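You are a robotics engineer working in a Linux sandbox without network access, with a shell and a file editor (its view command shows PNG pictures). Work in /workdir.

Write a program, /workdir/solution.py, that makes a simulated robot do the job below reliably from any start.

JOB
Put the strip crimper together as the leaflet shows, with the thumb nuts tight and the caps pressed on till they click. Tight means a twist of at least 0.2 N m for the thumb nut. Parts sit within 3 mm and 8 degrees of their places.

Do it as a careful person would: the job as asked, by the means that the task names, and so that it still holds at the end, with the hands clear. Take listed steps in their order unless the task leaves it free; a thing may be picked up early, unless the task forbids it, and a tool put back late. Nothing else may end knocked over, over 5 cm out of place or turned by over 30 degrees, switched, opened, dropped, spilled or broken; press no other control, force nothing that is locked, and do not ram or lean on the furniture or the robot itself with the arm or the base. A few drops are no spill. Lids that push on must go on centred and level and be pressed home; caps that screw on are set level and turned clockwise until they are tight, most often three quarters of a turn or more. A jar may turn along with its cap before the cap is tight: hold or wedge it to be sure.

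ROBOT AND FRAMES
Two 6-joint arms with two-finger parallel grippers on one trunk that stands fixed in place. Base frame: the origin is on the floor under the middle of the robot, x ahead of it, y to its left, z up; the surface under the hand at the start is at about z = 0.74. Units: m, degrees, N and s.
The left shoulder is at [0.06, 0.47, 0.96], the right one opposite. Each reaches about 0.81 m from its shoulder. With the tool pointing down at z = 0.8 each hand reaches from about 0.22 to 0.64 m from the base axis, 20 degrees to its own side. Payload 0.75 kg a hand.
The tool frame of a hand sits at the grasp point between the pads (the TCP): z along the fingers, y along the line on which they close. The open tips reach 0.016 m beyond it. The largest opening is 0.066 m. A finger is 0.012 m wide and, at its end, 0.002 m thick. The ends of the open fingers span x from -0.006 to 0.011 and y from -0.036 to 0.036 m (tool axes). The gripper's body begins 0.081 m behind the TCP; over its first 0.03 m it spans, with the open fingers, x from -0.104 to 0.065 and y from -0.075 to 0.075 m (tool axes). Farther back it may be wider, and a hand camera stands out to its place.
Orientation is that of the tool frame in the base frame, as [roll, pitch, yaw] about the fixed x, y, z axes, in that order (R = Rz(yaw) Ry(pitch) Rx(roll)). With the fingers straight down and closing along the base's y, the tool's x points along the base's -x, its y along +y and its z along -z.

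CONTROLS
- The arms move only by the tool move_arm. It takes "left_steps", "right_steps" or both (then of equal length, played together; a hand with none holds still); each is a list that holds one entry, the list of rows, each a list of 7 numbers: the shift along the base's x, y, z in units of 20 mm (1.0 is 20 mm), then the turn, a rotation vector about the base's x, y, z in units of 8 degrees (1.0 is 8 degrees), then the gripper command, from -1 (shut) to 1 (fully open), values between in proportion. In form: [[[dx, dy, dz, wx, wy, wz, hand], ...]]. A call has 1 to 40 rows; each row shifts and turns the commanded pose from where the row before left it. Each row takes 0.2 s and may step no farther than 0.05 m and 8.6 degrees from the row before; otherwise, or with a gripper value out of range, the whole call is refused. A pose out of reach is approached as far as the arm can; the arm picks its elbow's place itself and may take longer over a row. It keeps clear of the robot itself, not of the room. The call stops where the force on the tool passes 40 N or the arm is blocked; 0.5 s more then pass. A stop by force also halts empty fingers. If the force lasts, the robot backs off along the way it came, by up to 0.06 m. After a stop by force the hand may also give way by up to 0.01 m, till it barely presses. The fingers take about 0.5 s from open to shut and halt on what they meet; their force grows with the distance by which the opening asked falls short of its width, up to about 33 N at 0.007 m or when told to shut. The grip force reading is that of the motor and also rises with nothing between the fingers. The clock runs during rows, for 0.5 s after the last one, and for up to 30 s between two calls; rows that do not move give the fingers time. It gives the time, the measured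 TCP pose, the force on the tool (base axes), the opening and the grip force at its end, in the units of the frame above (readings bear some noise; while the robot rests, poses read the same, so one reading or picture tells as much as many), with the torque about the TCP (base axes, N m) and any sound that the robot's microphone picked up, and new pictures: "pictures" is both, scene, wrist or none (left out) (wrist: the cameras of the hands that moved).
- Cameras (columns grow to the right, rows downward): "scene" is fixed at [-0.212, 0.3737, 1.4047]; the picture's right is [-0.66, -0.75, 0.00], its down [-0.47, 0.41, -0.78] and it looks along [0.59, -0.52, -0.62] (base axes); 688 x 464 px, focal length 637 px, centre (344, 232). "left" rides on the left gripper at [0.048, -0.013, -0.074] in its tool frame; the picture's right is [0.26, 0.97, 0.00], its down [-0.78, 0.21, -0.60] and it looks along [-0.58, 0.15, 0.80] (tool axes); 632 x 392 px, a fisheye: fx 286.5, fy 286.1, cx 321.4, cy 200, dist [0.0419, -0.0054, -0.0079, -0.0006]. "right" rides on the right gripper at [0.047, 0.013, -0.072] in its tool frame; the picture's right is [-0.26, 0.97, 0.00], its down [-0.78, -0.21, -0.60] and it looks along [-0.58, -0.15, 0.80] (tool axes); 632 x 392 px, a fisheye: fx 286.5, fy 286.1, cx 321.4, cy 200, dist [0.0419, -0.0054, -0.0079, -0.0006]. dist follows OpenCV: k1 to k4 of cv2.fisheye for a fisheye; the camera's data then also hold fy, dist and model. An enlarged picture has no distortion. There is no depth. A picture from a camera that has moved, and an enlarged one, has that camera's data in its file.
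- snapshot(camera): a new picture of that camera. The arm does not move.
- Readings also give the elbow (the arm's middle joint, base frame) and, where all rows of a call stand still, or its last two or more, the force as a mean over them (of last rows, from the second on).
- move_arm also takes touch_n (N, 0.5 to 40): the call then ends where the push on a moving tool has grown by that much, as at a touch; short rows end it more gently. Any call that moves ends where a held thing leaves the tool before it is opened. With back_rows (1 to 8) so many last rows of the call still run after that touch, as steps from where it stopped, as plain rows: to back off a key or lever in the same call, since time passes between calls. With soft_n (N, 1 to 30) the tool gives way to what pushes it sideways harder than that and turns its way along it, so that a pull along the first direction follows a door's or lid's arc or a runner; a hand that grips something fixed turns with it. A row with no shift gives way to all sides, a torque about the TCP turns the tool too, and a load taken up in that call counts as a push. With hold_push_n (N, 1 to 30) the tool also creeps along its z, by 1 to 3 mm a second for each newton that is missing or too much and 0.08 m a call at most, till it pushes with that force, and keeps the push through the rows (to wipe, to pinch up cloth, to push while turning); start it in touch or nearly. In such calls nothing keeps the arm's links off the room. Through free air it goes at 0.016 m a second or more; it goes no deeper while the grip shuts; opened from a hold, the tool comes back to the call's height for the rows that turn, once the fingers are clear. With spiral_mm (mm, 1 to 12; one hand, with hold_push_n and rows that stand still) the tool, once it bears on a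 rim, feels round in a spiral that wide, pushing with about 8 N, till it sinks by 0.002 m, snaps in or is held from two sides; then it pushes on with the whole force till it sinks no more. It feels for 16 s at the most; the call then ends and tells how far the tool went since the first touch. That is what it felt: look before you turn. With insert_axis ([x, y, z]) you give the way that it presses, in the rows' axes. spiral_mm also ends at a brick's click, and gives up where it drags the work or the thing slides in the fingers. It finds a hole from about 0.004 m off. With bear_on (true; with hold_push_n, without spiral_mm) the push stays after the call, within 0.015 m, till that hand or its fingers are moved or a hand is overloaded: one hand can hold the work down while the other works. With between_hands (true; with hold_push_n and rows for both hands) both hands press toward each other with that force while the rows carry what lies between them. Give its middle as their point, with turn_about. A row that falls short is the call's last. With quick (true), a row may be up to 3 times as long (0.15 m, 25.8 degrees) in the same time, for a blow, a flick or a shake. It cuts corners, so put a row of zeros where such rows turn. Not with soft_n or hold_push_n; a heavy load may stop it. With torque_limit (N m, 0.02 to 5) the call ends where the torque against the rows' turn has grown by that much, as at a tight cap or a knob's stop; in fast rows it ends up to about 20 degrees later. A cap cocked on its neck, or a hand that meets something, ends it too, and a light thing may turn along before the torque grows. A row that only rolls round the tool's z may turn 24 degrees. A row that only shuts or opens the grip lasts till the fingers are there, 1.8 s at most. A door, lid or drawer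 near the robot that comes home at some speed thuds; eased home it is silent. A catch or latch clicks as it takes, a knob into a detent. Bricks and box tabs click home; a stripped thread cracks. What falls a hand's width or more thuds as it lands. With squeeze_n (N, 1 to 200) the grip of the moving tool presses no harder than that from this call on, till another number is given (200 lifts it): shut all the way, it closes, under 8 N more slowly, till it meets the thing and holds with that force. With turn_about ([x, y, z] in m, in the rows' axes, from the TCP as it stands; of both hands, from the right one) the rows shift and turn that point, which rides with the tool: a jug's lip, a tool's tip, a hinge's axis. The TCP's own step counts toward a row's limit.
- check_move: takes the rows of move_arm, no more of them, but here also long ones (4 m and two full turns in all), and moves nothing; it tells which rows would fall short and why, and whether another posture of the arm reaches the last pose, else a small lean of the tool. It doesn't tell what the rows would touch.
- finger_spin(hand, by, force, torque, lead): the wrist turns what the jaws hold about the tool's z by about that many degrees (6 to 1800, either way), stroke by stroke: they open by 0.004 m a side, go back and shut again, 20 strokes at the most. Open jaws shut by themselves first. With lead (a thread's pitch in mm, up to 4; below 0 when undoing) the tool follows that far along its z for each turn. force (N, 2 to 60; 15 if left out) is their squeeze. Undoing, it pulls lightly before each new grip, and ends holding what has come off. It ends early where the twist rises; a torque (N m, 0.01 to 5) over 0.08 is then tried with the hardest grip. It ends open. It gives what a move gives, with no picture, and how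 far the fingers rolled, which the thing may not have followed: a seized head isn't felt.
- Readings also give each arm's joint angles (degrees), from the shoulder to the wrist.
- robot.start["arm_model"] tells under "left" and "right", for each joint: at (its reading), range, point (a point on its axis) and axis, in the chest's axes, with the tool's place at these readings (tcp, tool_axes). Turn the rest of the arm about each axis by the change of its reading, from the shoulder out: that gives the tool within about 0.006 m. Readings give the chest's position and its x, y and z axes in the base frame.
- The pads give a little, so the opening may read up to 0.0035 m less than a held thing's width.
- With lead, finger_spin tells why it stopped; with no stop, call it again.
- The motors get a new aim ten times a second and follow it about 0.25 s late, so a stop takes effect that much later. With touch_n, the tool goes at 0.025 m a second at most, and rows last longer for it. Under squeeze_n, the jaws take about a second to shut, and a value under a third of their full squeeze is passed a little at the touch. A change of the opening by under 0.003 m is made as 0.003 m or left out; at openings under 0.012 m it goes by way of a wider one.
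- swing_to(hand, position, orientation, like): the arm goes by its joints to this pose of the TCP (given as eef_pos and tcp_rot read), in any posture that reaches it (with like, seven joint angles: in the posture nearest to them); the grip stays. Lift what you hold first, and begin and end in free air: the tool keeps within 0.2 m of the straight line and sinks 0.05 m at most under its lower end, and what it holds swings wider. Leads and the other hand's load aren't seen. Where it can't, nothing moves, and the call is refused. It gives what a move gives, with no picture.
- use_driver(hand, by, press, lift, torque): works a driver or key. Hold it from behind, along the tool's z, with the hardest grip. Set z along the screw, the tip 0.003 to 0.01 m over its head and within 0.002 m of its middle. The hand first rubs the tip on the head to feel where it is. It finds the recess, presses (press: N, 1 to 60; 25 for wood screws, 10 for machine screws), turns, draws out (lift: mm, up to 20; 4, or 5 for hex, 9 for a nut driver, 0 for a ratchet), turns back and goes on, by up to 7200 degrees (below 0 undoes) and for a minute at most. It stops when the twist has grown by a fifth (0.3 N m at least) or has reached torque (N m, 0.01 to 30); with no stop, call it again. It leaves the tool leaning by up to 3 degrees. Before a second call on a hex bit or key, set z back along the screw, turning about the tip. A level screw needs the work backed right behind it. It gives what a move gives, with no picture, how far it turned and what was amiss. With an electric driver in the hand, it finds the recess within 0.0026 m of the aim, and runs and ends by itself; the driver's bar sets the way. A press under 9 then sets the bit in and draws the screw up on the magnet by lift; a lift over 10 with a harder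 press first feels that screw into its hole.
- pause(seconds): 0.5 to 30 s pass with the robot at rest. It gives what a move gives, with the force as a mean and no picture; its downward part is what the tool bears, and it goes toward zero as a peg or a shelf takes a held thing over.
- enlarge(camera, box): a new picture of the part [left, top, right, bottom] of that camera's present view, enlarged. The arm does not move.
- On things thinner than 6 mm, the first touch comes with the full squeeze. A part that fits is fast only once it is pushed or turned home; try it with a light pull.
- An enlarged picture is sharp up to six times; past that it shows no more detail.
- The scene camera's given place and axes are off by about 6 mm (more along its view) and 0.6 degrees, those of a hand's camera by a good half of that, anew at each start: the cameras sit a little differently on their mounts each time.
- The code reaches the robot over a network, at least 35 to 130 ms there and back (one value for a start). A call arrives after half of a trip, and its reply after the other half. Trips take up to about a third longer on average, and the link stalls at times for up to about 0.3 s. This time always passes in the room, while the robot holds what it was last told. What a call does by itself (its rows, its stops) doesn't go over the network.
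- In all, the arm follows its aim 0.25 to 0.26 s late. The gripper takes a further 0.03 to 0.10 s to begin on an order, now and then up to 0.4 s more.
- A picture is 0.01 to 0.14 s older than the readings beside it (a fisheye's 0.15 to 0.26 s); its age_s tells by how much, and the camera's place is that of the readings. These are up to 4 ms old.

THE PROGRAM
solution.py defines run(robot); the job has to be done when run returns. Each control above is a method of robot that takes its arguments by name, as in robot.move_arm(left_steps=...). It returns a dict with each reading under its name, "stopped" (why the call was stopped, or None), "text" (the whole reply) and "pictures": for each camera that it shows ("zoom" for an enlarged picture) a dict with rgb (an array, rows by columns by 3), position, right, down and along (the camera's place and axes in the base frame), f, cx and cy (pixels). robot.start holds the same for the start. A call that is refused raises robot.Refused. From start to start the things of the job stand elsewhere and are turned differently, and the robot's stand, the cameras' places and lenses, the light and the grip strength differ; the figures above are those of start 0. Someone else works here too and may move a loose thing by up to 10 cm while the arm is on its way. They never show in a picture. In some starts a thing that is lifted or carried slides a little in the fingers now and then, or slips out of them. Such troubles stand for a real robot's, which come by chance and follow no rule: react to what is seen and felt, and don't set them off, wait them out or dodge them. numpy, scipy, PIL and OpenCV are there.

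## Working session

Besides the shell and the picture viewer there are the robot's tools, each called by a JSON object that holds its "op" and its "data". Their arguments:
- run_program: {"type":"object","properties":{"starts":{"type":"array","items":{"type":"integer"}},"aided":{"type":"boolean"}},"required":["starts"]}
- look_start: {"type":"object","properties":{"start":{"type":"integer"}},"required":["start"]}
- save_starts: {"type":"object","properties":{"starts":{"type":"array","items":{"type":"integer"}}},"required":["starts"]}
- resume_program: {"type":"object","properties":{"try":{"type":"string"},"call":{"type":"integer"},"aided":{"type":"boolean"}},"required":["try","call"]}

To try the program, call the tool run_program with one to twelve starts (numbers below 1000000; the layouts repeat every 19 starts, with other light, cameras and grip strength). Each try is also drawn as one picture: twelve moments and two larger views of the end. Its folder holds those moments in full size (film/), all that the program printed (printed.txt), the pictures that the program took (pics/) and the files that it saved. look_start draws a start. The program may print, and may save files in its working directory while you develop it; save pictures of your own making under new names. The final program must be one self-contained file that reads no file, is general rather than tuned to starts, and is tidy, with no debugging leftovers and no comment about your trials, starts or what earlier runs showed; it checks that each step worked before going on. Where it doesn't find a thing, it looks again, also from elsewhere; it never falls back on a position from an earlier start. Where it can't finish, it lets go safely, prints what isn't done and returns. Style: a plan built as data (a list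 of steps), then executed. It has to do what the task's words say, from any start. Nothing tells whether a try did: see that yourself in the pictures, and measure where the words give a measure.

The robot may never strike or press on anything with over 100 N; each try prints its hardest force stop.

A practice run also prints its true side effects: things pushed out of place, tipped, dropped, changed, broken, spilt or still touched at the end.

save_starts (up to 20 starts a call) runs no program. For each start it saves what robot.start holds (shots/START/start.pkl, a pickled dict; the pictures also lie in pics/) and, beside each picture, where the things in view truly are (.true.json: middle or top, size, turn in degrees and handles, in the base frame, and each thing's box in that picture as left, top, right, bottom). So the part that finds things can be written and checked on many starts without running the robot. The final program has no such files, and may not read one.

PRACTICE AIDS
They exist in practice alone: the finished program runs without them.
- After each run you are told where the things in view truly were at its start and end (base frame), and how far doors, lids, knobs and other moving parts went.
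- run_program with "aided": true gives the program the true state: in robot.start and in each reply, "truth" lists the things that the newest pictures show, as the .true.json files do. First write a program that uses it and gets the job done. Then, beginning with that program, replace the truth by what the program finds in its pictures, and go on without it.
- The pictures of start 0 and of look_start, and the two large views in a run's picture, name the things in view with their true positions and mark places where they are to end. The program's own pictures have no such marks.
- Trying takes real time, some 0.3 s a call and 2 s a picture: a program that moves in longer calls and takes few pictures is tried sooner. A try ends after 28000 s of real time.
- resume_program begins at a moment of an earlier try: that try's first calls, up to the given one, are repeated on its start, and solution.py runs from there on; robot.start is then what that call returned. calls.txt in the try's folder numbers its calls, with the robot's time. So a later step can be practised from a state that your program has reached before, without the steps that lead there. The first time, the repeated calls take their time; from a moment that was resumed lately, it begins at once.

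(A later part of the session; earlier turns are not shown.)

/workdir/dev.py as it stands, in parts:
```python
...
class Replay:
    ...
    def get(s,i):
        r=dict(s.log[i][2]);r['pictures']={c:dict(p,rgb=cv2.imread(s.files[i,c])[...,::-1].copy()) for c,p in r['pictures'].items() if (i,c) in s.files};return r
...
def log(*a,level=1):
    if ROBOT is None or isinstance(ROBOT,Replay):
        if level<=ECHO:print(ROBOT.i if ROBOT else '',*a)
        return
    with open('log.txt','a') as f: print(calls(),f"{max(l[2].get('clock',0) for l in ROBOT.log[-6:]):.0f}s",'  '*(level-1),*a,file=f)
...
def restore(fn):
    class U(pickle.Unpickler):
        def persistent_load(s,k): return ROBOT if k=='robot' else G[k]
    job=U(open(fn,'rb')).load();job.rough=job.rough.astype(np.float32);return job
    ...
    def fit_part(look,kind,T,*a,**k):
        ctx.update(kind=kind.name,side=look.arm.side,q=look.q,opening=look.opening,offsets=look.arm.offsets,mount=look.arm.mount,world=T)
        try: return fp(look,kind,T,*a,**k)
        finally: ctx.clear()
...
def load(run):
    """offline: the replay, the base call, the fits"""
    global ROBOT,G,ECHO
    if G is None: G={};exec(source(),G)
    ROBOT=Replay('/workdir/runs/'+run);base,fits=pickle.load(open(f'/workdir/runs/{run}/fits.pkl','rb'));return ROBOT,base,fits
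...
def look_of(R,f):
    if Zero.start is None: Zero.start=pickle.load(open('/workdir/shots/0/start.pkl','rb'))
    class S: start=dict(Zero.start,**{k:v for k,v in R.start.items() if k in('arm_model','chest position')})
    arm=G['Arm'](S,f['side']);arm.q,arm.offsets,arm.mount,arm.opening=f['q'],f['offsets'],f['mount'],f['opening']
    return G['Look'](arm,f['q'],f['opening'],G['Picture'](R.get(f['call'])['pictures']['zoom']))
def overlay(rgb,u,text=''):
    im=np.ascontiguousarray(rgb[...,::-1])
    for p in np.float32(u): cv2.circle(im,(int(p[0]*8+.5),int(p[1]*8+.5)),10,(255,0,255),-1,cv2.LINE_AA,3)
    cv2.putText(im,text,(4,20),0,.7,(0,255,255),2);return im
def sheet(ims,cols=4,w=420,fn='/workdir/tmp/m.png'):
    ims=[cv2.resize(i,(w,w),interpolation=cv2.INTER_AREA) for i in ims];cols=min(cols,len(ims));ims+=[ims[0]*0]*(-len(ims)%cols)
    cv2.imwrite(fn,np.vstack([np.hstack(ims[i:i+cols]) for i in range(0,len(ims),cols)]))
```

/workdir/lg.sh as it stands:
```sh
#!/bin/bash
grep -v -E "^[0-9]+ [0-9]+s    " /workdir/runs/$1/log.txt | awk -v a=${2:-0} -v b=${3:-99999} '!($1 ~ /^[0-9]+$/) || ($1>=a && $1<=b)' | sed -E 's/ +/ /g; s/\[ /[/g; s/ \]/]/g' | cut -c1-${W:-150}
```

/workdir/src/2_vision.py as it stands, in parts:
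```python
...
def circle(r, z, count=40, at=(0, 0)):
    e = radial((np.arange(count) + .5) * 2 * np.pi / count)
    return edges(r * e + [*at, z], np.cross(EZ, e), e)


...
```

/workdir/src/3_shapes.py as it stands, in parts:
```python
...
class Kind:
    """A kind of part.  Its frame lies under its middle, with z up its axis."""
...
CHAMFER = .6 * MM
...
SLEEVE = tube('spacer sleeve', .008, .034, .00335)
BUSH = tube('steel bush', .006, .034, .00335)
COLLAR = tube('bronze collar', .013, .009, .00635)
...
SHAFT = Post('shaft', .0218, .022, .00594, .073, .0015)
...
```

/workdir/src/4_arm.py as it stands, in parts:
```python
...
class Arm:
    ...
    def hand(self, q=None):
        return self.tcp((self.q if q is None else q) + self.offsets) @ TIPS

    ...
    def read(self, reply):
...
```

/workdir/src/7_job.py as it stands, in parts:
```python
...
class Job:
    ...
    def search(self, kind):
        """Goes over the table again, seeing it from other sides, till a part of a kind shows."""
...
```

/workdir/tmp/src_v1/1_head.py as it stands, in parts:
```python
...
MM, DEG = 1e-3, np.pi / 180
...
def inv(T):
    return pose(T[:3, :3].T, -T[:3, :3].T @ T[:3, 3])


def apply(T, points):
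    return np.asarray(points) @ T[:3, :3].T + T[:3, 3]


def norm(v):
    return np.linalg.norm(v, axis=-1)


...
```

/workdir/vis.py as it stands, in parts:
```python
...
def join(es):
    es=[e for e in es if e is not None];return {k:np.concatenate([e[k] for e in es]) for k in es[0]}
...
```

```bash
cd /workdir; cat src/6_detect.py; ./lg.sh 017_start0 205 262 | cut -c1-110
```

```text
# --------------------------------------------------------------------------------------- finding parts

# What each kind shows from above: the rings on its top, and the colour of the band between two radii as ranges of
# log(red / green), log(blue / green) and log(brightness).
Looks = namedtuple('Looks', 'rings band colour')
BLACK, PALE = ((-.22, .22), (-.28, .22), (0, 4.75)), ((-.25, .2), (-.17, .2), (4.35, 9))
RED = (.45, 2), (-.28, .2), (0, 9)
LOOKS = {
    SLEEVE: Looks((3.6, 7.8), (4.5, 7), BLACK),
    KNOB: Looks((6.3,), (8, 18), BLACK),
    BUSH: Looks((3.7, 5.7), (4.2, 5.2), ((-.4, .25), (-.2, .2), (4.1, 9))),
    PLAIN: Looks((6.3,), (8, 17), PALE),
    BRIDGE: Looks((12.4,), (14, 18), PALE),
    COLLAR: Looks((6.7, 12.7), (8, 11.5), ((.25, .9), (-.85, -.15), (0, 9))),
    GUIDE: Looks((3.6, 10.8), (5, 9.5), ((0, .4), (-1.9, -.55), (0, 9))),
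    NUT: Looks((3.7, 12.5), (5, 11), ((-.08, .45), (-1.4, -.15), (0, 9))),
    GREEN_CAP: Looks((7.9,), (0, 6), ((-1.5, -.3), (-1.2, -.3), (0, 9))),
    RED_CAP: Looks((10.9,), (0, 9), RED),
    DRIVING: Looks((6.3,), (7.3, 9), RED),
}
CELL = MM
SURFACES = 2 * MM       # trays and mats lie about this much, give or take as much, above the table


@dataclass(eq=False)
class Part:
    kind: Kind
    T: np.ndarray
    match: float = 1.

    @property
    def middle(self):
        return apply(self.T, EZ * self.kind.height / 2)


def footprint(look, height):
    """The ranges of x and y that a picture shows on a level plane."""
    camera, picture = look.arm.camera(look.q), look.picture
    corners = np.c_[(np.array([[0, 0], [0, 1], [1, 0], [1, 1]]) * picture.size - picture.centre) / picture.focal, [1] * 4]
    rays = unit(corners @ camera[:3, :3].T)
    hits = camera[:2, 3] + rays[:, :2] * ((camera[2, 3] - height) / np.maximum(-rays[:, 2], .5))[:, None]
    return (np.arange(low, high, CELL) for low, high in zip(hits.min(0), hits.max(0)))


def edge_field(rgb):
    """Colour edges as complex numbers: the square of their contrast, at twice the angle of their normal."""
    logs = np.log(rgb + 20)
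    return ((cv2.Sobel(logs, -1, 0, 1) + 1j * cv2.Sobel(logs, -1, 1, 0)) ** 2).mean(2) / 64


def ring_kernel(inner, outer):
    half = int(outer) + 2
    at = np.add.outer(np.arange(-half, half + 1), 1j * np.arange(-half, half + 1))
    weight = np.clip(abs(at) - inner + 1, 0, 1) * np.clip(outer - abs(at) + 1, 0, 1)
    return weight / weight.sum() * np.exp(2j * np.angle(at))


def fit_part(look, kind, T, spread, reach, others=(), turned=0., covered=None):
    """Fits a part near the pose `T` in the room, or near some `others`; it may be `turned` that much either way."""
    camera, covered = look.arm.camera(look.q), covered or look.arm.covers(look.opening)
    fits = []
    for start in T, *others:
        start = inv(camera) @ start
        if kind.period and turned:
            turns = np.arange(-turned, turned, min(kind.period / 8, 3 * DEG))
            start = best_pose(look.picture, [start @ turn(EZ * angle) for angle in turns], kind.model, covered, 4)
        fits.append(fit_edges(look.picture, start, kind.model, covered, spread, reach, pivot=EZ * kind.height / 2))
    fit = max(fits, key=lambda fit: fit.match * fit.count)
    return fit._replace(T=camera @ fit.T, match=min(fit.match / kind.clarity, 1))


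def spot(look, table, kinds=LOOKS):
    """The parts that stand upright in a picture."""
    eye, plane = look.arm.camera(look.q)[:3, 3], table + .02
    xs, ys = footprint(look, plane)
    rgb, seen = flattened(look, plane, xs, ys)
    field = edge_field(rgb)
    field = (field / (abs(field) + .02 ** 2) * seen).astype(np.complex64)
    logs = np.log(rgb + 10)
    shades = logs[..., 0] - logs[..., 1], logs[..., 2] - logs[..., 1], logs.mean(2)
    found = []
    for kind in kinds:
        rings, band, colour = LOOKS[kind]
        foot = table + SURFACES + (.011 if kind is BRIDGE else 0)
        top = foot + kind.height - kind.dome
        scale = (eye[2] - plane) / (eye[2] - top)
        right_colour = np.all([(shade > low) & (shade < high) for shade, (low, high) in zip(shades, colour)], 0)
        share = cv2.filter2D(np.float32(right_colour & seen), -1, abs(ring_kernel(*np.multiply(band, scale))))
        if share.max() < .6:
            continue
        kernels = [ring_kernel(r * scale, r * scale) for r in rings]
        roundness = np.min([cv2.filter2D(field.real, -1, k.real) + cv2.filter2D(field.imag, -1, k.imag)
                            for k in kernels], 0)
        score = roundness * share * (share > .6)
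        peaks = np.argwhere((score > .42) & (score == cv2.dilate(score, np.ones((15, 15)))))
        for i, j in sorted(peaks, key=lambda peak: -score[tuple(peak)])[:5]:
            centre = eye[:2] + (np.array([xs[i], ys[j]]) - eye[:2]) / scale
            T = upright([*centre, foot])
            if kind is BRIDGE:
                turns = [T @ turn(EZ * angle) @ shift(-EX * SHAFT.x) for angle in np.arange(0, 360, 2) * DEG]
                camera = look.arm.camera(look.q)
                T = camera @ best_pose(look.picture, [inv(camera) @ T for T in turns], kind.model,
                                       look.arm.covers(look.opening), 5)
            fit = fit_part(look, kind, T, [.4 * DEG, .4 * DEG, 5 * DEG, .004, .004, .003], .003,
                           turned=kind.period / 2 * (kind is not BRIDGE))
            if fit.match > .6 and abs(fit.T[2, 3] - foot) < .009:
                found.append(Part(kind, fit.T, fit.match * score[i, j] ** .5))
    return distinct(found)


def distinct(parts):
    """Of sightings that stand in each other's place, the best."""
    kept = []
    for part in sorted(parts, key=lambda part: -part.match):
        if all(norm((part.middle - other.middle)[:2]) > .8 * (part.kind.radius + other.kind.radius) for other in kept):
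            kept.append(part)
    return kept


def roughness(look, height, xs, ys):
    """The contrast of edges on a level plane, fine bright lines aside; infinite where nothing is seen."""
    rgb, seen = flattened(look, height, xs, ys)
    contrast = np.sqrt(abs(edge_field(cv2.morphologyEx(rgb, cv2.MORPH_OPEN, np.ones((4, 4))))))
    colourless = np.ptp(np.log(rgb + 10), axis=2) < .12
    return np.where(cv2.erode(np.uint8(seen), np.ones((7, 7))), contrast + .05 * colourless, np.inf)


208 268s check 0.87 [-0.2 -0.1 0. -1. -0.7 -0.8]
208 268s === step 4 bronze collar
211 271s gone bronze collar [0.308 -0.071 0.75]
223 289s gone bronze collar [0.311 -0.071 0.746]
235 308s grasp bronze collar right yaw 20 lean 0 cost 2.6
238 312s close 0.48 [-0.3 -0.6 2.6]
238 312s TROUBLE the bronze collar is not where it was
241 316s base 0.79 462 [-0.09 0.04 -0.11 -0.82 -1.18 -0.15] sd [0.06 0.06 0.23]
241 316s base 0.8 462 [-0.09 0.04 -0.11 -0.81 -1.18 -0.15] sd [0.06 0.06 0.23]
241 316s base 0.8 462 [-0.13 0.02 -0.11 -0.81 -1.18 -0.14] sd [0.06 0.06 0.23]
241 316s base 0.8 462 [-0.13 0.02 -0.11 -0.81 -1.18 -0.13] sd [0.06 0.06 0.23]
243 318s base 0.86 368 [0.04 0.03 0.02 0.35 0.67 -0.29] sd [0.08 0.06 0.16]
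244 318s check 0.06 [-0. -0.1 -0. -0.5 0.1 -0.3]
246 320s gone bronze collar [0.31 -0.07 0.744]
258 338s grasp bronze collar right yaw 0 lean 0 cost 2.7
261 343s close 0.96 [-1.4 0.2 3.4]
fingers rolled: 288.0
strokes: 4 [('fingers rolled', 288.0), ('strokes', 4)]
 File "solution.py", line 1472, in run
 try: _run(robot)
 ~~~~^^^^^^^
 File "solution.py", line 1465, in run
 checkpoint(job,i);job.carry_out(PLAN[i])
 ~~~~~~~~~~~~~^^^^^^^^^
 File "solution.py", line 1451, in carry_out
 raise Trouble(failed)
<run_path>.Trouble: the right arm was stopped: stopped in row 3 (right hand): the force on the tool passed its
```

```bash
cd /workdir; cat show.py; python3 - <<'E'
import dev,cv2,numpy as np
ims=[]
for run,calls in (('017_start0',(211,223,238,246)),('017_start1',(255,)),('017_start15',(317,)),('017_start16',(195,212))):
    R,base,fits=dev.load(run)
    for c in calls:
        r=R.get(c)
        if 'zoom' not in r['pictures']: print(run,c,'nopic');continue
        fs=[f for f in fits if f['call']==c and f.get('kind')=='bronze collar']
        print(run,c,[(round(f['match'],2)) for f in fs])
        u=max(fs,key=lambda f:f['match'])['u'] if fs else []
        ims.append(dev.overlay(r['pictures']['zoom']['rgb'],u,f'{run} {c}'))
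dev.sheet(ims,4,400)
E
```

```text
"""show.py RUN call... (or a-b; or by=NAME): pictures with their fits"""
import dev,sys,numpy as np
R,base,fits=dev.load(sys.argv[1]);ims=[];calls=[];w=420
for a in sys.argv[2:]:
    if a[:3]=='by=': calls+=sorted({f['call'] for f in fits if f['by']==a[3:]})
    elif a[:2]=='w=': w=int(a[2:])
    else:
        a=[int(x)-base for x in a.split('-')];calls+=[c for c in range(a[0],a[-1]+1) if (c,'zoom') in R.files]
for c in calls:
    fs=[f for f in fits if f['call']==c]
    fs=[f for f in fs if f['match']>.6] if fs and fs[-1]['by']=='spot' else [max(fs,key=lambda f:f['match'])] if fs else []
    ims.append(dev.overlay(R.get(c)['pictures']['zoom']['rgb'],np.concatenate([f['u'] for f in fs]) if fs else [],f"{c+base} "+(f"{fs[0]['by']} {fs[0]['match']:.2f}" if fs else '')))
dev.sheet(ims,1680//w,w)
017_start0 211 [0.58]
017_start0 223 [0.51]
017_start0 238 [0.43, 0.11, 0.27, 0.11, 0.48, 0.44, 0.43, 0.44, 0.43]
017_start0 246 [0.54]
017_start1 255 [0.48]
017_start15 317 [0.59]
017_start16 195 [0.55]
017_start16 212 [0.0, 0.0, 0.0, 0.0, 0.0, 0.0, 0.0, 0.0, 0.0]
```

View /workdir/tmp/m.png

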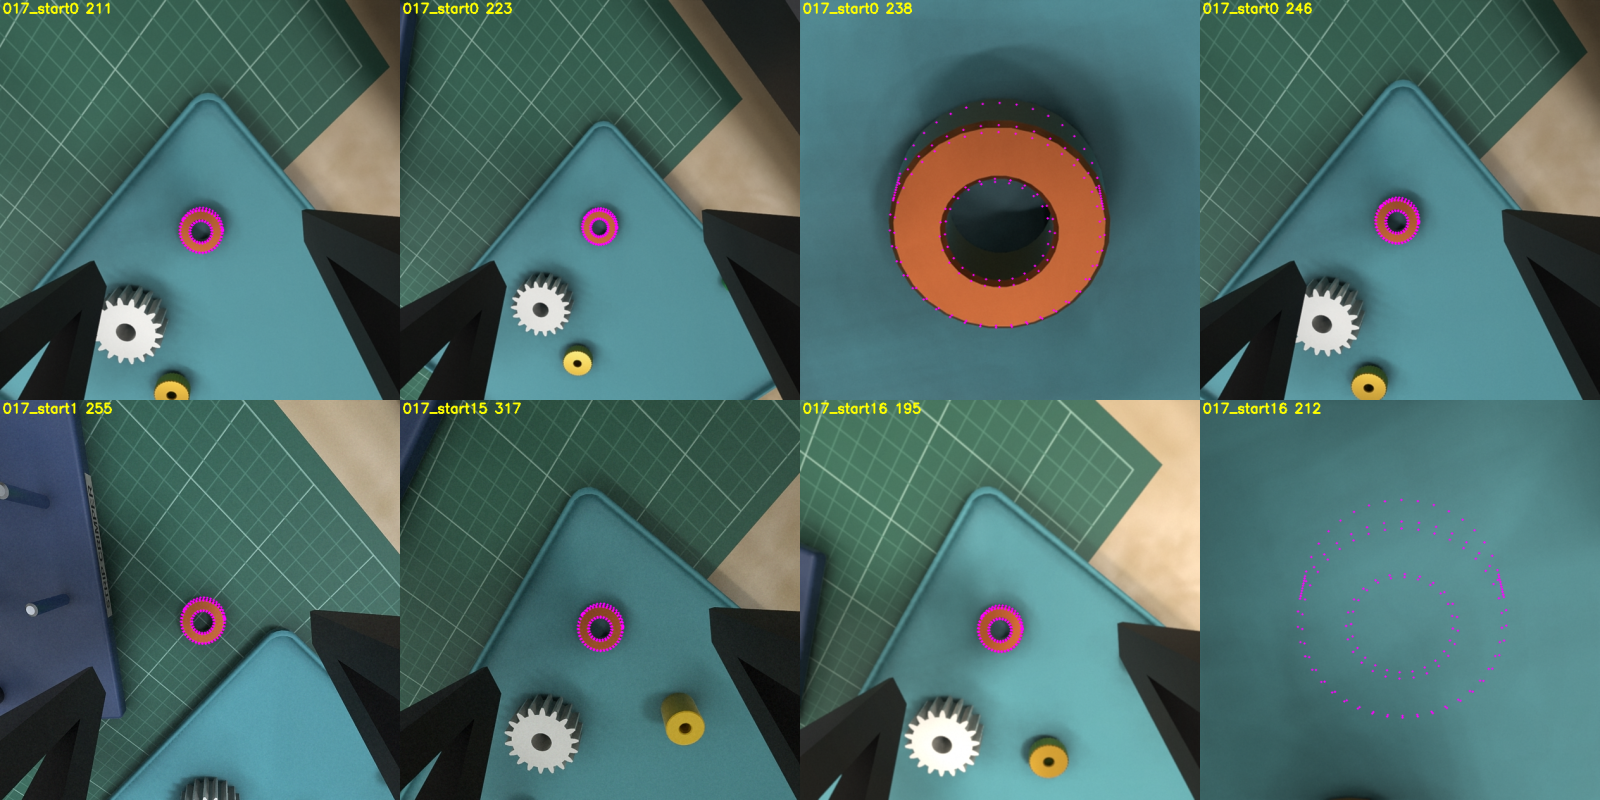

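```bash
cd /workdir; cat src/2_vision.py | sed -n 60,163p; python3 - <<'E'
import dev,numpy as np,collections
st=collections.defaultdict(list)
for s in (0,1,3,5,7,8,15,16):
    R,base,fits=dev.load(f'017_start{s}')
    best={}
    for f in fits:
        if f['by']=='spot' or 'kind' not in f: continue
        k=(f['call'],f['kind'],f['by']);best[k]=max(best.get(k,0),f['match'])
    for (c,k,by),m in best.items(): st[k,by].append(m)
for k in sorted(st): v=np.sort(st[k]);print(k,len(v),v[:5].round(2),np.median(v).round(2))
E
```

```text
def flanks(r, z0, z1, eye, count=10, at=(0, 0)):
    """The two outlines of an upright cylinder as seen from `eye`."""
    d = eye[:2] - at
    if norm(d) < 1.3 * r:
        return np.zeros((0, 4, 3))
    sides = radial(np.arctan2(d[1], d[0]) + np.arccos(r / norm(d)) * np.array([1, -1]))
    return np.concatenate([line(r * e + [*at, z0], r * e + [*at, z1], count, e) for e in sides])


def behind_cylinders(X, eye, cylinders):
    """Which points are hidden by upright cylinders, given as (x, y, radius, bottom, top)."""
    d = eye - X
    hidden = np.zeros(len(X), bool)
    for x, y, r, z0, z1 in cylinders:
        o = X[:, :2] - [x, y]
        t0, t1 = np.sort([(z0 - X[:, 2]) / d[:, 2], (z1 - X[:, 2]) / d[:, 2]], 0).clip(0, 1)
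        t = np.clip(-(o * d[:, :2]).sum(1) / (norm(d[:, :2]) ** 2 + 1e-12), t0, t1)
        hidden |= (t1 > t0) & (norm(o + t[:, None] * d[:, :2]) < r)
    return hidden


def behind_planes(X, eye, planes):
    """Which points are hidden by a convex body, given as rows (n, c) of n.x < c."""
    planes = np.asarray(planes)
    rate = (eye - X) @ planes[:, :3].T + 1e-12
    t = (planes[:, 3] - X @ planes[:, :3].T) / rate
    return np.where(rate < 0, t, 0).max(1).clip(0) < np.where(rate > 0, t, 1).min(1).clip(None, 1)


def project(picture, T, e):
    """Edges in the picture: their points in the camera's axes, their pixels and their outward normals."""
    X = apply(T, e[:, 0])
    u = picture.pixel(X)
    along, out = (picture.pixel(X + 1e-5 * e[:, k] @ T[:3, :3].T) - u for k in (1, 2))
    n = unit(along[:, ::-1] * [1, -1])
    return X, u, n * np.where((out * n).sum(1) < 0, -1, 1)[:, None]


def steps_across(picture, u, n, cue, reach):
    """The contrast steps within `reach` pixels along each normal: their offsets and strengths."""
    s = np.arange(-reach - 1, reach + 1.01, .5)
    beside = (n[:, ::-1] * [1, -1])[:, None] * np.array([-1.5, 0, 1.5])[:, None]
    v = picture.sample((u[:, None] + beside)[:, :, None] + n[:, None, None] * s[:, None]).mean(1)
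    step = (v[:, :-2] - v[:, 2:]) / (v.mean((1, 2), keepdims=True) + 30)
    cued = (np.log((v[:, :-2] + 20) / (v[:, 2:] + 20)) * cue[:, None]).sum(2).clip(0)
    g = np.where(cue.any(1)[:, None], cued, np.sqrt((step ** 2).mean(2)))
    a, b, c = g[:, :-2], g[:, 1:-1], g[:, 2:]
    peak = (b >= a) & (b > c) & (b > .012)
    return np.where(peak, s[2:-2] + .25 * (a - c) / np.minimum(a - 2 * b + c, -1e-9), 1e3), np.where(peak, b, 0)


def in_sight(picture, T, model, covered):
    e = model(inv(T)[:3, 3])
    X = apply(T, e[:, 0])
    return e[picture.shows(picture.pixel(X)) & (X[:, 2] > .02) & ~covered(X)]


def best_pose(picture, poses, model, covered, reach):
    """Of some poses in the camera's axes, the one whose edges meet the most contrast."""
    def score(T):
        e = in_sight(picture, T, model, covered)
        if len(e) < 8:
            return 0
        offset, strength = steps_across(picture, *project(picture, T, e)[1:], e[:, 3], reach)
        return (np.sqrt(strength.clip(0, .08)) * np.exp(-(offset / reach) ** 2)).max(1).mean()
    return max(poses, key=score)


Fit = namedtuple('Fit', 'T match count info')


def fit_edges(picture, T, model, covered, spread, reach, prior=None, pivot=(0, 0, 0)):
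    """Refines the pose `T` of a model in the camera's axes.

    `spread` is how far, in the model's axes and about `pivot`, the pose may be expected to lie from `prior`;
    `reach` is how far from each edge its picture is sought at first.
    Gives the pose, the share of edge points that were found, their number and the information on the pose.
    """
    prior, pivot = T if prior is None else prior, np.asarray(pivot, float)
    stiffness = np.diag(1 / np.asarray(spread) ** 2)
    pixels = picture.focal[0] / norm(apply(T, pivot))
    finest = max(2.2, .3 * MM * pixels)
    widest = max(reach * pixels, finest)
    for reach in np.geomspace(widest, finest, 2 + int(1.3 * np.log2(widest / finest))):
        e = in_sight(picture, T, model, covered)
        if len(e) < 8:
            return Fit(T, 0., 0, stiffness)
        X, u, n = project(picture, T, e)
        offset, strength = steps_across(picture, u, n, e[:, 3], reach)
        trust = np.sqrt(strength.clip(0, .08) / .08 * strength / (strength.max(1, keepdims=True) + 1e-9))
        slide = np.stack([((picture.pixel(X + 1e-5 * T[:3, k]) - u) * n).sum(1) / 1e-5 for k in range(3)], 1)
        J = np.c_[np.cross(e[:, 0] - pivot, slide), slide]
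        strain = untwist(shift(-pivot) @ inv(prior) @ T @ shift(pivot))
        x, rows = np.zeros(6), np.arange(len(e))
        for scale in np.geomspace(.7 * reach, .25 * reach, 6):
            weight = trust / (1 + ((offset - (J @ x)[:, None]) / scale) ** 2) ** 2
            best = weight.argmax(1)
            weighted = J.T * weight[rows, best] / (2 * scale) ** 2
            info = weighted @ J + stiffness
            x = np.linalg.solve(info, weighted @ offset[rows, best] - stiffness @ strain)
        T = T @ shift(pivot) @ twist(x) @ shift(-pivot)
    return Fit(T, float((abs(offset[rows, best] - J @ x) < .45 * finest).mean()), len(e), info)


('bridge plate', 'measure_held') 38 [0.93 0.93 0.94 0.94 0.96] 0.98
('bridge plate', 'pick') 9 [0.98 0.98 0.98 0.98 0.99] 0.99
('bridge plate', 'seated') 9 [0.44 0.85 0.89 0.9  0.9 ] 0.9
('bronze collar', 'measure_held') 36 [0.87 0.88 0.93 0.93 0.93] 0.95
('bronze collar', 'pick') 19 [0.   0.48 0.82 0.89 0.9 ] 0.96
('bronze collar', 'seated') 18 [0.05 0.06 0.76 0.77 0.78] 0.8
('driving roller', 'measure_held') 27 [0.35 0.86 0.88 0.88 0.88] 0.93
('driving roller', 'pick') 8 [0.8  0.84 0.88 0.93 0.93] 0.93
('driving roller', 'seated') 8 [0.76 0.78 0.81 0.84 0.84] 0.84
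('green cap', 'measure_held') 41 [0.98 0.98 0.98 0.98 0.98] 1.0
('green cap', 'pick') 27 [0.   0.86 0.87 0.92 0.96] 1.0
('green cap', 'seated') 20 [0.15 0.16 0.17 0.17 0.95] 0.99
('guide roller', 'measure_held') 42 [0.9  0.91 0.92 0.92 0.92] 0.94
('guide roller', 'pick') 24 [0.84 0.86 0.86 0.86 0.87] 0.92
('guide roller', 'seated') 16 [0.81 0.84 0.89 0.89 0.9 ] 0.9
('plain roller', 'measure_held') 21 [0.96 0.97 0.98 0.98 0.98] 0.98
('plain roller', 'pick') 14 [0.02 0.97 0.97 0.98 0.98] 0.99
('plain roller', 'seated') 8 [0.95 0.96 0.96 0.96 0.96] 0.96
('spacer sleeve', 'measure_held') 41 [0.86 0.88 0.88 0.88 0.88] 0.92
('spacer sleeve', 'pick') 23 [0.8  0.82 0.83 0.84 0.86] 0.93
('spacer sleeve', 'seated') 16 [0.75 0.78 0.8  0.8  0.81] 0.83
('steel bush', 'measure_held') 31 [0.86 0.87 0.87 0.88 0.88] 0.93
('steel bush', 'pick') 17 [0.88 0.88 0.92 0.93 0.94] 0.97
('steel bush', 'seated') 8 [0.83 0.83 0.85 0.85 0.85] 0.85
('thumb nut', 'measure_held') 172 [0.82 0.83 0.83 0.88 0.92] 0.96
('thumb nut', 'pick') 63 [0.87 0.88 0.88 0.88 0.88] 0.92
('thumb nut', 'seated') 23 [0.02 0.03 0.19 0.19 0.2 ] 0.94
```

```bash
cd /workdir; cat > tmp/collar.py <<'E'
import dev,numpy as np,collections,sys
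dev.load('017_start0');globals().update(dev.G)
c=CHAMFER;r,h,b=.013,.009,.00635
B=Kind('b',r,h,b+c,np.concatenate([circle(r-c,h),circle(r,c/3),circle(b+c,h,24)]),[(r,c/3,h-c)])
out=collections.defaultdict(list)
for s in (0,1,3,5,7,8,15,16):
    R,base,fits=dev.load(f'017_start{s}');best={}
    for f in fits:
        if f.get('kind')=='bronze collar' and f['match']>.3:
            k=(f['call'],f['by'],tuple(f['world'][:2,3].round(2)))
            if k not in best or f['match']>best[k]['match']: best[k]=f
    for (call,by,_),f in best.items():
        if call<48: continue
        look=dev.look_of(R,f)
        sp=[.4*DEG,.4*DEG,5*DEG,.004,.004,.003] if by in('spot','pick') else [3*DEG]*3+[.002]*3
        a=fit_part(look,COLLAR,f['world'],sp,.003);bb=fit_part(look,B,f['world'],sp,.003)
        out[by].append((a.match,bb.match,*((bb.T-a.T)[:3,3]/MM)))
for k,v in out.items():
    v=np.array(v);print(k,len(v));print(np.sort(v[:,0])[:8].round(2),np.median(v[:,0]).round(2));print(np.sort(v[:,1])[:8].round(2),np.median(v[:,1]).round(2),'d',np.median(v[:,2:],0).round(2),np.percentile(abs(v[:,2:]),90,axis=0).round(2))
E
PYTHONPATH=. python3 tmp/collar.py; for x in "8 455 500" "8 586 702" "16 540 566" "3 360 385" "15 170 236"; do set -- $x; echo == $x; ./lg.sh 017_start$1 $2 $3 | grep -E "^[0-9]" | grep -v " base " | cut -c1-120 | head -24; done
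```

```text
== 8 455 500
455 564s grasp bridge plate right yaw -90 lean 0 cost 4.2
458 571s close 0.98 [-0.1 0. -0.5]
461 575s shut [0.3 -0.1 0.5] opening 0.0393 28.6
463 578s TROUBLE the right arm was stopped: stopped in row 4 (right hand): the held thing left the tool; the commanded p
470 588s check 0.44 [0. -0. 0.1 -0.2 0.1 0.2]
490 616s grasp bridge plate right yaw -91 lean 0 cost 4.2
493 622s close 0.98 [-3. 1.2 -0.6]
496 626s shut [0.3 -0.3 0.3] opening 0.0393 29.5
== 8 586 702
586 860s check 0.2 [-0. -0.2 1.5 0.5 -0.5 -0.]
586 860s TROUBLE the thumb nut is not in its place
592 867s check 0.98 [-0. -0. 3.9 -0. 0. 4.9]
594 870s spot [0.375 -0.025 0.74] 0.7
594 870s grasp thumb nut right yaw 13 lean 28 cost 5.6
597 874s close 0.99 [-1. -0.7 0.1]
600 878s shut [0. 0. -0.4] opening 0.0247 28.9
601 880s TROUBLE the right arm was stopped: stopped in row 4 (right hand): the held thing left the tool; the commanded p
610 889s check 0.96 [-0. -0.1 3.9 -0.1 -0. 4.9]
613 893s spot [0.25 0.04 0.74] 0.7
613 893s grasp thumb nut left yaw -58 lean 0 cost 2.3
616 897s close 0.91 [-0.3 0.9 2.2]
619 900s shut [0.7 0.3 0.3] opening 0.025 29.1
623 905s held 0.96 184 moved [-0. -0.1 0.1 0.1 0.1 0.2] at [-3.76 0.14 5.56] axis [0.1 -0.5]
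625 909s set down [1.8 -1.2 -0.3] [-2.8 7.6 5.7]
631 919s grasp thumb nut right yaw 120 lean 0 cost 1.3
635 924s close 0.91 [-0.7 -0.7 -0.4]
639 929s shut [-0.5 0.5 0.4] opening 0.0247 28.9
643 938s held 0.98 177 moved [0.8 0.1 -2.4 0.1 -0.1 -1.8] at [-2.83 -0.03 7.55] axis [0.8 0.]
645 940s === step hover 
646 940s held 0.97 178 moved [-0.1 -0.1 -0. 0.1 0. -0.] at [-2.81 -0.09 7.55] axis [0.7 0.]
654 947s gate 0.053 from [-1.2 0. 2.3] dip [-1.9 0.1 -0.6] to [-1.9 0.1 -0.6] [-10.6 -5.1 18.5]
656 948s held 0.96 191 moved [0. -0.3 -0.8 1.1 -1.7 7.5] at [-0.66 -0.1 0.06] axis [0.6 0.3]
662 953s TROUBLE the right arm was stopped: stopped in row 2 (right hand): the force on the tool passed its limit at 40 
== 16 540 566
542 713s close 0.92 [-0.8 -0.6 2.4]
546 719s shut [-0.4 0.7 -0.6] opening 0.0248 29.1
548 723s TROUBLE the right arm was stopped: stopped in row 5 (right hand): the held thing left the tool; the commanded p
555 735s check 0.03 [0. -0. 3.8 -0.3 -0.1 0.1]
557 738s gone thumb nut [0.396 -0.047 0.751]
559 739s spot [0.34 -0.075 0.74] 0.8
559 739s grasp thumb nut right yaw 12 lean 30 cost 3.2
562 744s close 0.93 [0.1 -0.8 0.9]
== 3 360 385
362 454s shut [0.1 0.5 -0.6] opening 0.0448 32.6
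366 459s held? 0.35
367 459s held 0.88 234 moved [-0.8 0.2 0.2 0.2 -0.5 -7.3] at [-0.34 -0.42 15.87] axis [-0.2 1.1]
369 463s === step hover 
370 463s held 0.91 234 moved [-0. -0.1 0.1 -0. 0. 0.2] at [-0.31 -0.39 15.7] axis [-0. 1.1]
377 469s gate 0.073 from [0. 0.4 0.5] dip [0.9 1.7 -0.7] to [0.9 1.7 -0.7] [-2.2 -1.5 2.9]
379 470s held 0.86 234 moved [0. 0. 0. 0. 0. -0.1] at [-0.35 -0.37 15.75] axis [-0. 1.1]
385 475s gate 0.073 from [-0.3 -0.1 0.7] dip [0.6 2.3 -0.3] to [0.6 2.3 -0.3] [5.3 2.6 3.2]
== 15 170 236
174 231s gate 0.053 from [0.1 0.3 2.2] dip [0.3 0.7 -1.8] to [-0.6 -0.3 -4.2] [1.6 1.6 2.7]
177 236s seat [-0.02 -0.24 5.01] [-0.4 0.1 14.7]
178 236s held 0.91 155 moved [0.1 0.1 0. -0.1 -0. 0.1] at [0.51 -0.04 12.51] axis [-0.2 0.2]
178 236s TROUBLE the steel bush sticks on the middle stud
182 241s spot [0.375 -0.105 0.74] 0.9
184 244s held 0.95 154 moved [-0.7 0.5 -0. -0.1 -0.1 -0.3] at [0.65 -0.05 12.79] axis [-1.1 0.2]
186 248s set down [-0.8 -1. -1.] [0.9 -0.4 8.1]
191 253s gone steel bush [0.374 -0.106 0.756]
203 270s grasp steel bush right yaw 50 lean 0 cost 0.0
206 274s close 0.99 [0.4 -0.9 -1.5]
212 282s shut [0.2 -0.2 0.6] opening 0.0109 33.1
216 286s held 0.93 155 moved [0. 0. -0. 0.2 0.1 -0.] at [-0.05 -0.08 12.64] axis [0.1 0.2]
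218 288s === step hover 
219 288s held 0.93 154 moved [0. -0. -0. -0. 0. 0.2] at [-0.04 -0.04 12.49] axis [0.1 0.2]
226 295s gate 0.053 from [0. -0.1 2.2] dip [0.3 0.4 -2.2] to [-0.5 -0.5 -3.9] [5.1 3.5 2.8]
229 300s seat [-0.26 0.03 5.32] [2.8 3.6 12.9]
230 300s held 0.9 155 moved [0. 0.1 -0. -0. -0. 0.] at [-0.02 -0.04 12.45] axis [0.1 0.2]
230 300s TROUBLE the steel bush sticks on the middle stud
234 305s spot [0.36 -0.105 0.74] 0.9
236 308s held 0.94 154 moved [-0.6 0.5 -0. -0.1 -0.1 -0.2] at [0.13 -0.01 12.61] axis [-0.7 0.2]Traceback (most recent call last):
  File "/workdir/tmp/collar.py", line 1, in <module>
    import dev,numpy as np,collections,sys
  File "/workdir/dev.py", line 2, in <module>
    import pickle,glob,json,time,os,sys,numpy as np,cv2
ModuleNotFoundError: No module named 'cv2'
```

```bash
cd /workdir; echo $PYTHONPATH; cp tmp/collar.py t_collar.py; python3 t_collar.py; rm t_collar.py; grep -B6 -A3 -E "^(177|229) .*seat" runs/017_start15/log.txt | sed -E 's/ +/ /g' | cut -c1-140; python3 - <<'E'
import dev,cv2,numpy as np
ims=[]
for run,calls in (('017_start15',(178,230)),('017_start8',(466,470)),('017_start16',(551,557,559)),('017_start3',(367,))):
    R,base,fits=dev.load(run)
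    for c in calls:
        c=min((k for k,_ in R.files if _=='zoom'),key=lambda k:abs(k-c))
        ims.append(dev.overlay(R.get(c)['pictures']['zoom']['rgb'],[],f'{run} {c}'))
dev.sheet(ims,4,400)
E
```

```text
spot 69
[0.45 0.46 0.48 0.51 0.54 0.54 0.55 0.56] 0.68
[0.63 0.63 0.63 0.63 0.64 0.65 0.66 0.66] 0.77 d [-0.    0.    0.22] [0.37 0.4  2.08]
pick 18
[0.81 0.88 0.89 0.9  0.91 0.95 0.96 0.96] 0.97
[0.78 0.83 0.89 0.9  0.91 0.91 0.93 0.93] 0.95 d [ 0.   -0.    0.01] [0.02 0.03 0.06]
measure_held 36
[0.85 0.88 0.9  0.92 0.92 0.93 0.93 0.93] 0.94
[0.88 0.9  0.9  0.92 0.93 0.94 0.94 0.94] 0.98 d [ 0.05 -0.   -0.05] [0.1  0.11 0.14]
seated 16
[0.75 0.78 0.78 0.78 0.78 0.79 0.8  0.8 ] 0.8
[0.78 0.79 0.79 0.79 0.8  0.81 0.82 0.82] 0.83 d [-0.    0.01  0.03] [0.01 0.03 0.07]
171 228s place [0.51 0.43 1.09]
172 229s follow 1 err [ 0.03 -0.11 0.02 0. -0.04 0.03] way [0 1 0 0 1 0] F [0.4 1.1 3.6]
172 229s place [0.08 0.29 0.68]
173 230s follow 2 err [ 0.01 -0.09 -0.02 0.05 -0.08 -0. ] way [ 0 1 0 -1 -1 0] F [-2. -2.1 5.6]
174 231s gate 0.053 from [0.1 0.3 2.2] dip [ 0.3 0.7 -1.8] to [-0.6 -0.3 -4.2] [1.6 1.6 2.7]
175 234s follow 10 err [ 0.14 -0.86 -0.05 -0.33 0.76 0.24] way [ 0 1 1 -1 -1 1] F [-3.3 -3.4 18.4]
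177 236s seat [-0.02 -0.24 5.01] [-0.4 0.1 14.7]
178 236s held 0.91 155 moved [ 0.1 0.1 0. -0.1 -0. 0.1] at [ 0.51 -0.04 12.51] axis [-0.2 0.2]
178 236s TROUBLE the steel bush sticks on the middle stud
179 238s follow 4 err [-0.05 -0.21 0.34 -0.03 -0.13 0.02] way [ 0 -1 -1 1 1 -1] F [ 0.8 0.1 -6.3]
--
223 292s place [0.26 1.06 0.8 ]
224 293s follow 1 err [ 0.02 -0.07 -0.05 -0.07 0.13 0.16] way [ 0 1 0 -1 1 0] F [-4.3 -4.2 0.7]
224 293s place [ 0.05 -0.1 0.69]
225 294s follow 2 err [-0.04 -0.02 -0.04 0.09 -0.05 -0.02] way [ 0 1 0 1 -1 0] F [-1.4 -1.8 3. ]
226 295s gate 0.053 from [ 0. -0.1 2.2] dip [ 0.3 0.4 -2.2] to [-0.5 -0.5 -3.9] [5.1 3.5 2.8]
227 298s follow 11 err [ 0.19 -0.93 0.01 -0.39 0.67 0.42] way [-1 1 1 1 -1 -1] F [-4.6 -3.1 17.6]
229 300s seat [-0.26 0.03 5.32] [ 2.8 3.6 12.9]
230 300s held 0.9 155 moved [ 0. 0.1 -0. -0. -0. 0. ] at [-0.02 -0.04 12.45] axis [0.1 0.2]
230 300s TROUBLE the steel bush sticks on the middle stud
231 302s follow 4 err [ 0.02 -0.29 -0.09 -0.13 0.17 0.15] way [ 0 -1 -1 0 1 0] F [ 0.1 1. -6.8]
```

View /workdir/tmp/m.png

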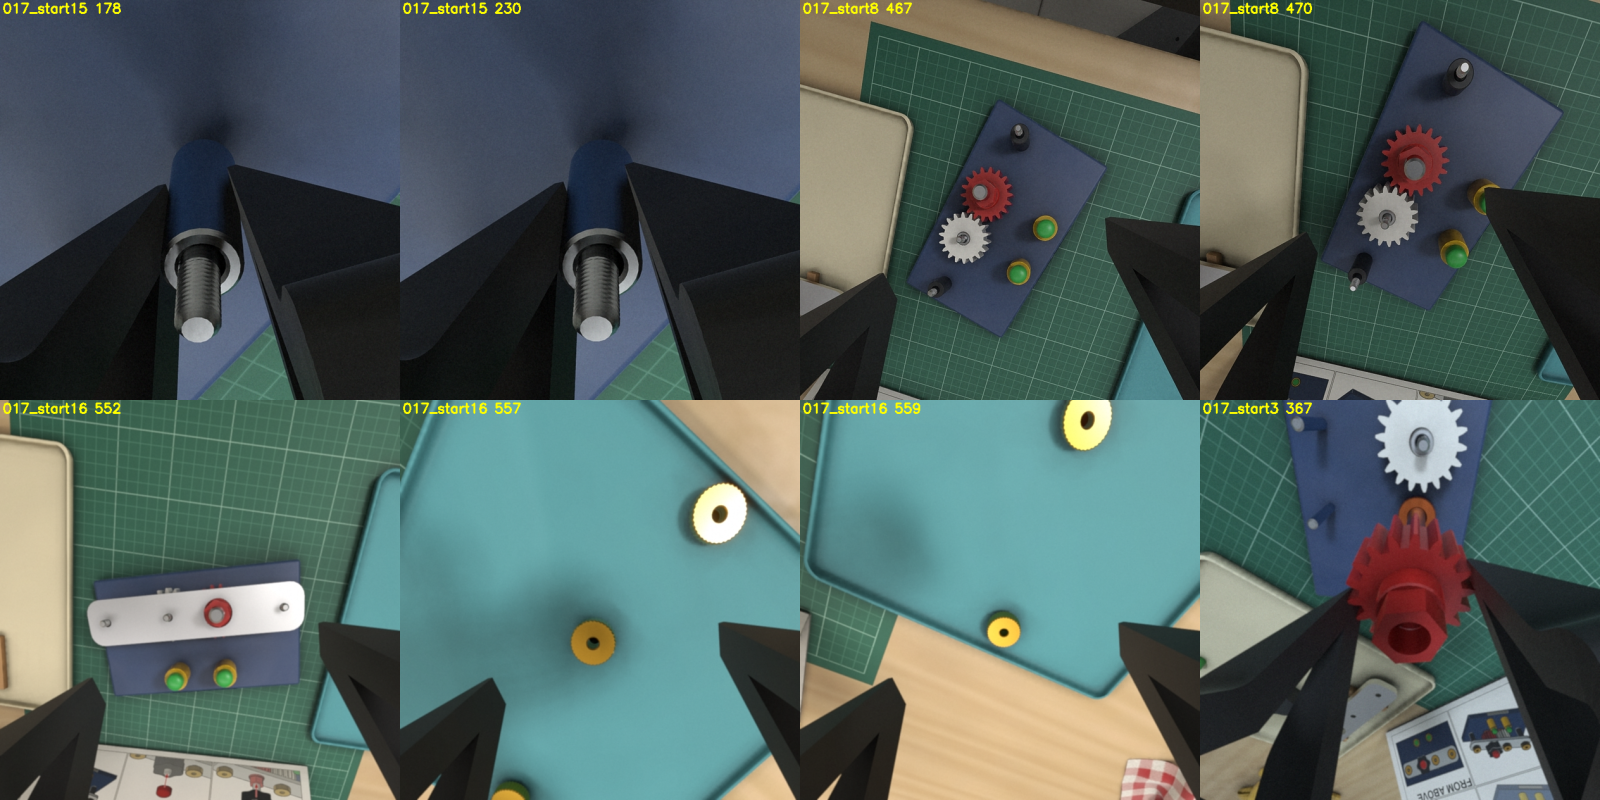

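```bash
cd /workdir; cat > t.py <<'E'
import dev,numpy as np,pickle,glob,re
dev.load('017_start0');globals().update(dev.G)
for s in (0,1,3,5,7,8,15,16):
    R,base,fits=dev.load(f'017_start{s}')
    L=open(f'runs/017_start{s}/log.txt').read().splitlines()
    cks=sorted(int(re.search(r'ck_(\d+)',f)[1]) for f in glob.glob(f'runs/017_start{s}/ck_*'))
    for l in L:
        if ' seat ' in l:
            c=int(l.split()[0]);job=dev.restore(f'runs/017_start{s}/ck_{max(k for k in cks if k<=c)}.pkl')
            if job.held is None or job.held.kind not in (BUSH,COLLAR,SLEEVE): continue
            arm=job.right;i=c
            while 'right_eef_pos' not in R.log[i][2]: i-=1
            arm.read(R.log[i][2]);H=inv(arm.hand())@job.base
            p=apply(H,[SHAFT.x,SHAFT.y,SHAFT.height])/MM
            if norm(p[:2])<50 and norm(p[:2])>5: print(s,c,job.held.kind.name,'shaft top in hand',p.round(1),'y-half',round(abs(p[1])-arm.opening*500,1),' '.join(l.split()[2:])[:50])
E
python3 t.py
```

```text
0 172 steel bush shaft top in hand [-41.3 -14.8 -59.3] y-half 9.4 seat [ 0.77 -0.03 1.07] [0.9 1.3 4.9]
0 203 bronze collar shaft top in hand [-42.5  -7.1 -71.7] y-half -5.2 seat [-0.77 -0.4 -0.65] [0.8 0.2 7.9]
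1 200 steel bush shaft top in hand [ 42.7  -7.3 -61. ] y-half 2.0 seat [ 0.39 0.38 -0.4 ] [0.9 1. 6.7]
1 229 bronze collar shaft top in hand [ 43.5   0.2 -70.9] y-half -12.2 seat [-0.04 0.01 -0.24] [1.8 0.6 6.2]
3 193 steel bush shaft top in hand [ 26.8 -32.4 -61. ] y-half 27.0 seat [ 0.76 -0.12 0.06] [3.1 2.9 9.4]
3 230 bronze collar shaft top in hand [ 37.9 -21.  -69.8] y-half 8.6 seat [0.1 0.66 0.23] [-5.8 -4.2 4.5]
5 177 steel bush shaft top in hand [ 28.8 -32.8 -60.9] y-half 27.3 seat [-0.01 -0.02 0.1 ] [0.4 0.4 9.8]
5 212 bronze collar shaft top in hand [ 38.4 -21.4 -70.5] y-half 9.1 seat [0.02 0.26 0.02] [0.6 1. 6.9]
7 170 steel bush shaft top in hand [ 40.7  14.6 -59.8] y-half 9.4 seat [ 0.58 -0.21 -0.34] [ 2. -0.1 5.2]
7 204 bronze collar shaft top in hand [ 42.2   8.1 -70.4] y-half -4.3 seat [ 0.63 0.7 -0.61] [1.7 0.9 5. ]
8 153 steel bush shaft top in hand [ 43.2   7.  -61.5] y-half 1.5 seat [-0.1 -0.45 -0.57] [0.7 0.6 4.1]
8 178 bronze collar shaft top in hand [ 44.7  -0.4 -71.5] y-half -12.0 seat [-0.66 -0.19 -0.82] [0.5 0.3 8.4]
15 177 steel bush shaft top in hand [-27.7 -33.8 -55.2] y-half 28.3 seat [-0.02 -0.24 5.01] [-0.4 0.1 14.7]
15 229 steel bush shaft top in hand [-27.7 -33.8 -55.2] y-half 28.4 seat [-0.26 0.03 5.32] [ 2.8 3.6 12.9]
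15 270 steel bush shaft top in hand [-33.  -27.2 -61.6] y-half 21.8 seat [ 0.39 -0.29 -0.61] [0.9 1.9 7.1]
15 309 bronze collar shaft top in hand [-42.8  -7.3 -73.4] y-half -5.0 seat [-0.52 -0.53 -0.55] [ 0.4 -0.9 7.8]
16 146 steel bush shaft top in hand [ 40.9  15.6 -60. ] y-half 10.2 seat [0.11 0.27 0.34] [ 2. -0.4 5. ]
16 187 bronze collar shaft top in hand [ 43.6  -0.4 -68.1] y-half -11.9 seat [ 0.63 -0.77 0.27] [2. 0.4 3.8]
```

```bash
cd /workdir; grep -h " press " runs/017_start{0,1,8,16}/log.txt | sed -E 's/ +/ /g' | cut -c1-90 | head -24; ls shots/2 shots/2/pics; python3 - <<'E'
import cv2,glob,numpy as np
ims=[cv2.imread(glob.glob(f'shots/{s}/pics/*scene.png')[0]) for s in (2,11,13)]
cv2.imwrite('tmp/m.png',np.hstack([cv2.resize(i[40:400,60:560],None,fx=1.15,fy=1.15) for i in ims]))
E
```

```text
465 584s press 5 [-0.58 -0.31 31.97] [5. 3.1 7.2] 
466 585s press 8 [-0.28 -0.43 30.66] [ 5.8 3.3 17.3] snap
467 586s press 12 [-0.16 -0.27 29.98] [ 2. 1.2 23.9] snap
535 667s press 5 [-0.62 -0.18 31.75] [-2.3 0.1 7.6] 
536 668s press 8 [ 0.2 -0.29 30.33] [-0.1 -0.1 16.9] snap
537 670s press 12 [-0.19 -0.06 30.15] [ 2.1 1.6 25. ] snap
568 705s press 5 [ 1.64 0.57 31.56] [3.3 3.3 5.4] 
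569 707s press 8 [ 1.36 0.71 29.46] [ 3.4 2. 16.4] snap
570 708s press 12 [ 1.68 1. 27.95] [ 4.7 4.3 21.1] snap
625 775s press 5 [ 0.84 0.02 31.93] [-2.1 -2. 6. ] 
626 776s press 8 [ 0.15 0.27 30.53] [ 0.3 -1.2 17.1] snap
627 778s press 12 [-0. 0.44 28.63] [ 0.5 -0.8 26.7] snap
391 483s press 5 [ 0.34 0.53 31.57] [0.3 0.8 6.4] 
392 484s press 8 [-0.25 0.22 30.55] [ 3.8 2.8 17.1] snap
393 485s press 12 [-0.31 0.29 30.15] [ 1.8 1.7 25.3] snap
445 552s press 5 [ 0.48 0.57 31.99] [6. 3.6 6.2] 
446 553s press 8 [-0.15 0.15 30.88] [ 3.1 3. 18. ] snap
447 554s press 12 [-0.14 0.18 30.55] [ 1.4 -0.4 25.5] snap
429 565s press 5 [-0.05 0.56 31.91] [1.1 0.2 6.2] 
430 566s press 8 [-0.38 -0.01 31.02] [ 5.7 2.1 16.8] snap
431 567s press 12 [-0.36 -0.05 30.93] [ 6.2 2. 22.5] snap
484 639s press 5 [-0.08 -0.33 30.74] [-1.8 -1.1 9.3] snap
485 640s press 8 [-0.3 -0.38 30.54] [ 4.4 1.5 20.7] snap
shots/2:
pics
start.pkl

shots/2/pics:
000_left.json
000_left.png
000_left.true.json
000_right.json
000_right.png
000_right.true.json
000_scene.json
000_scene.png
000_scene.true.json
```

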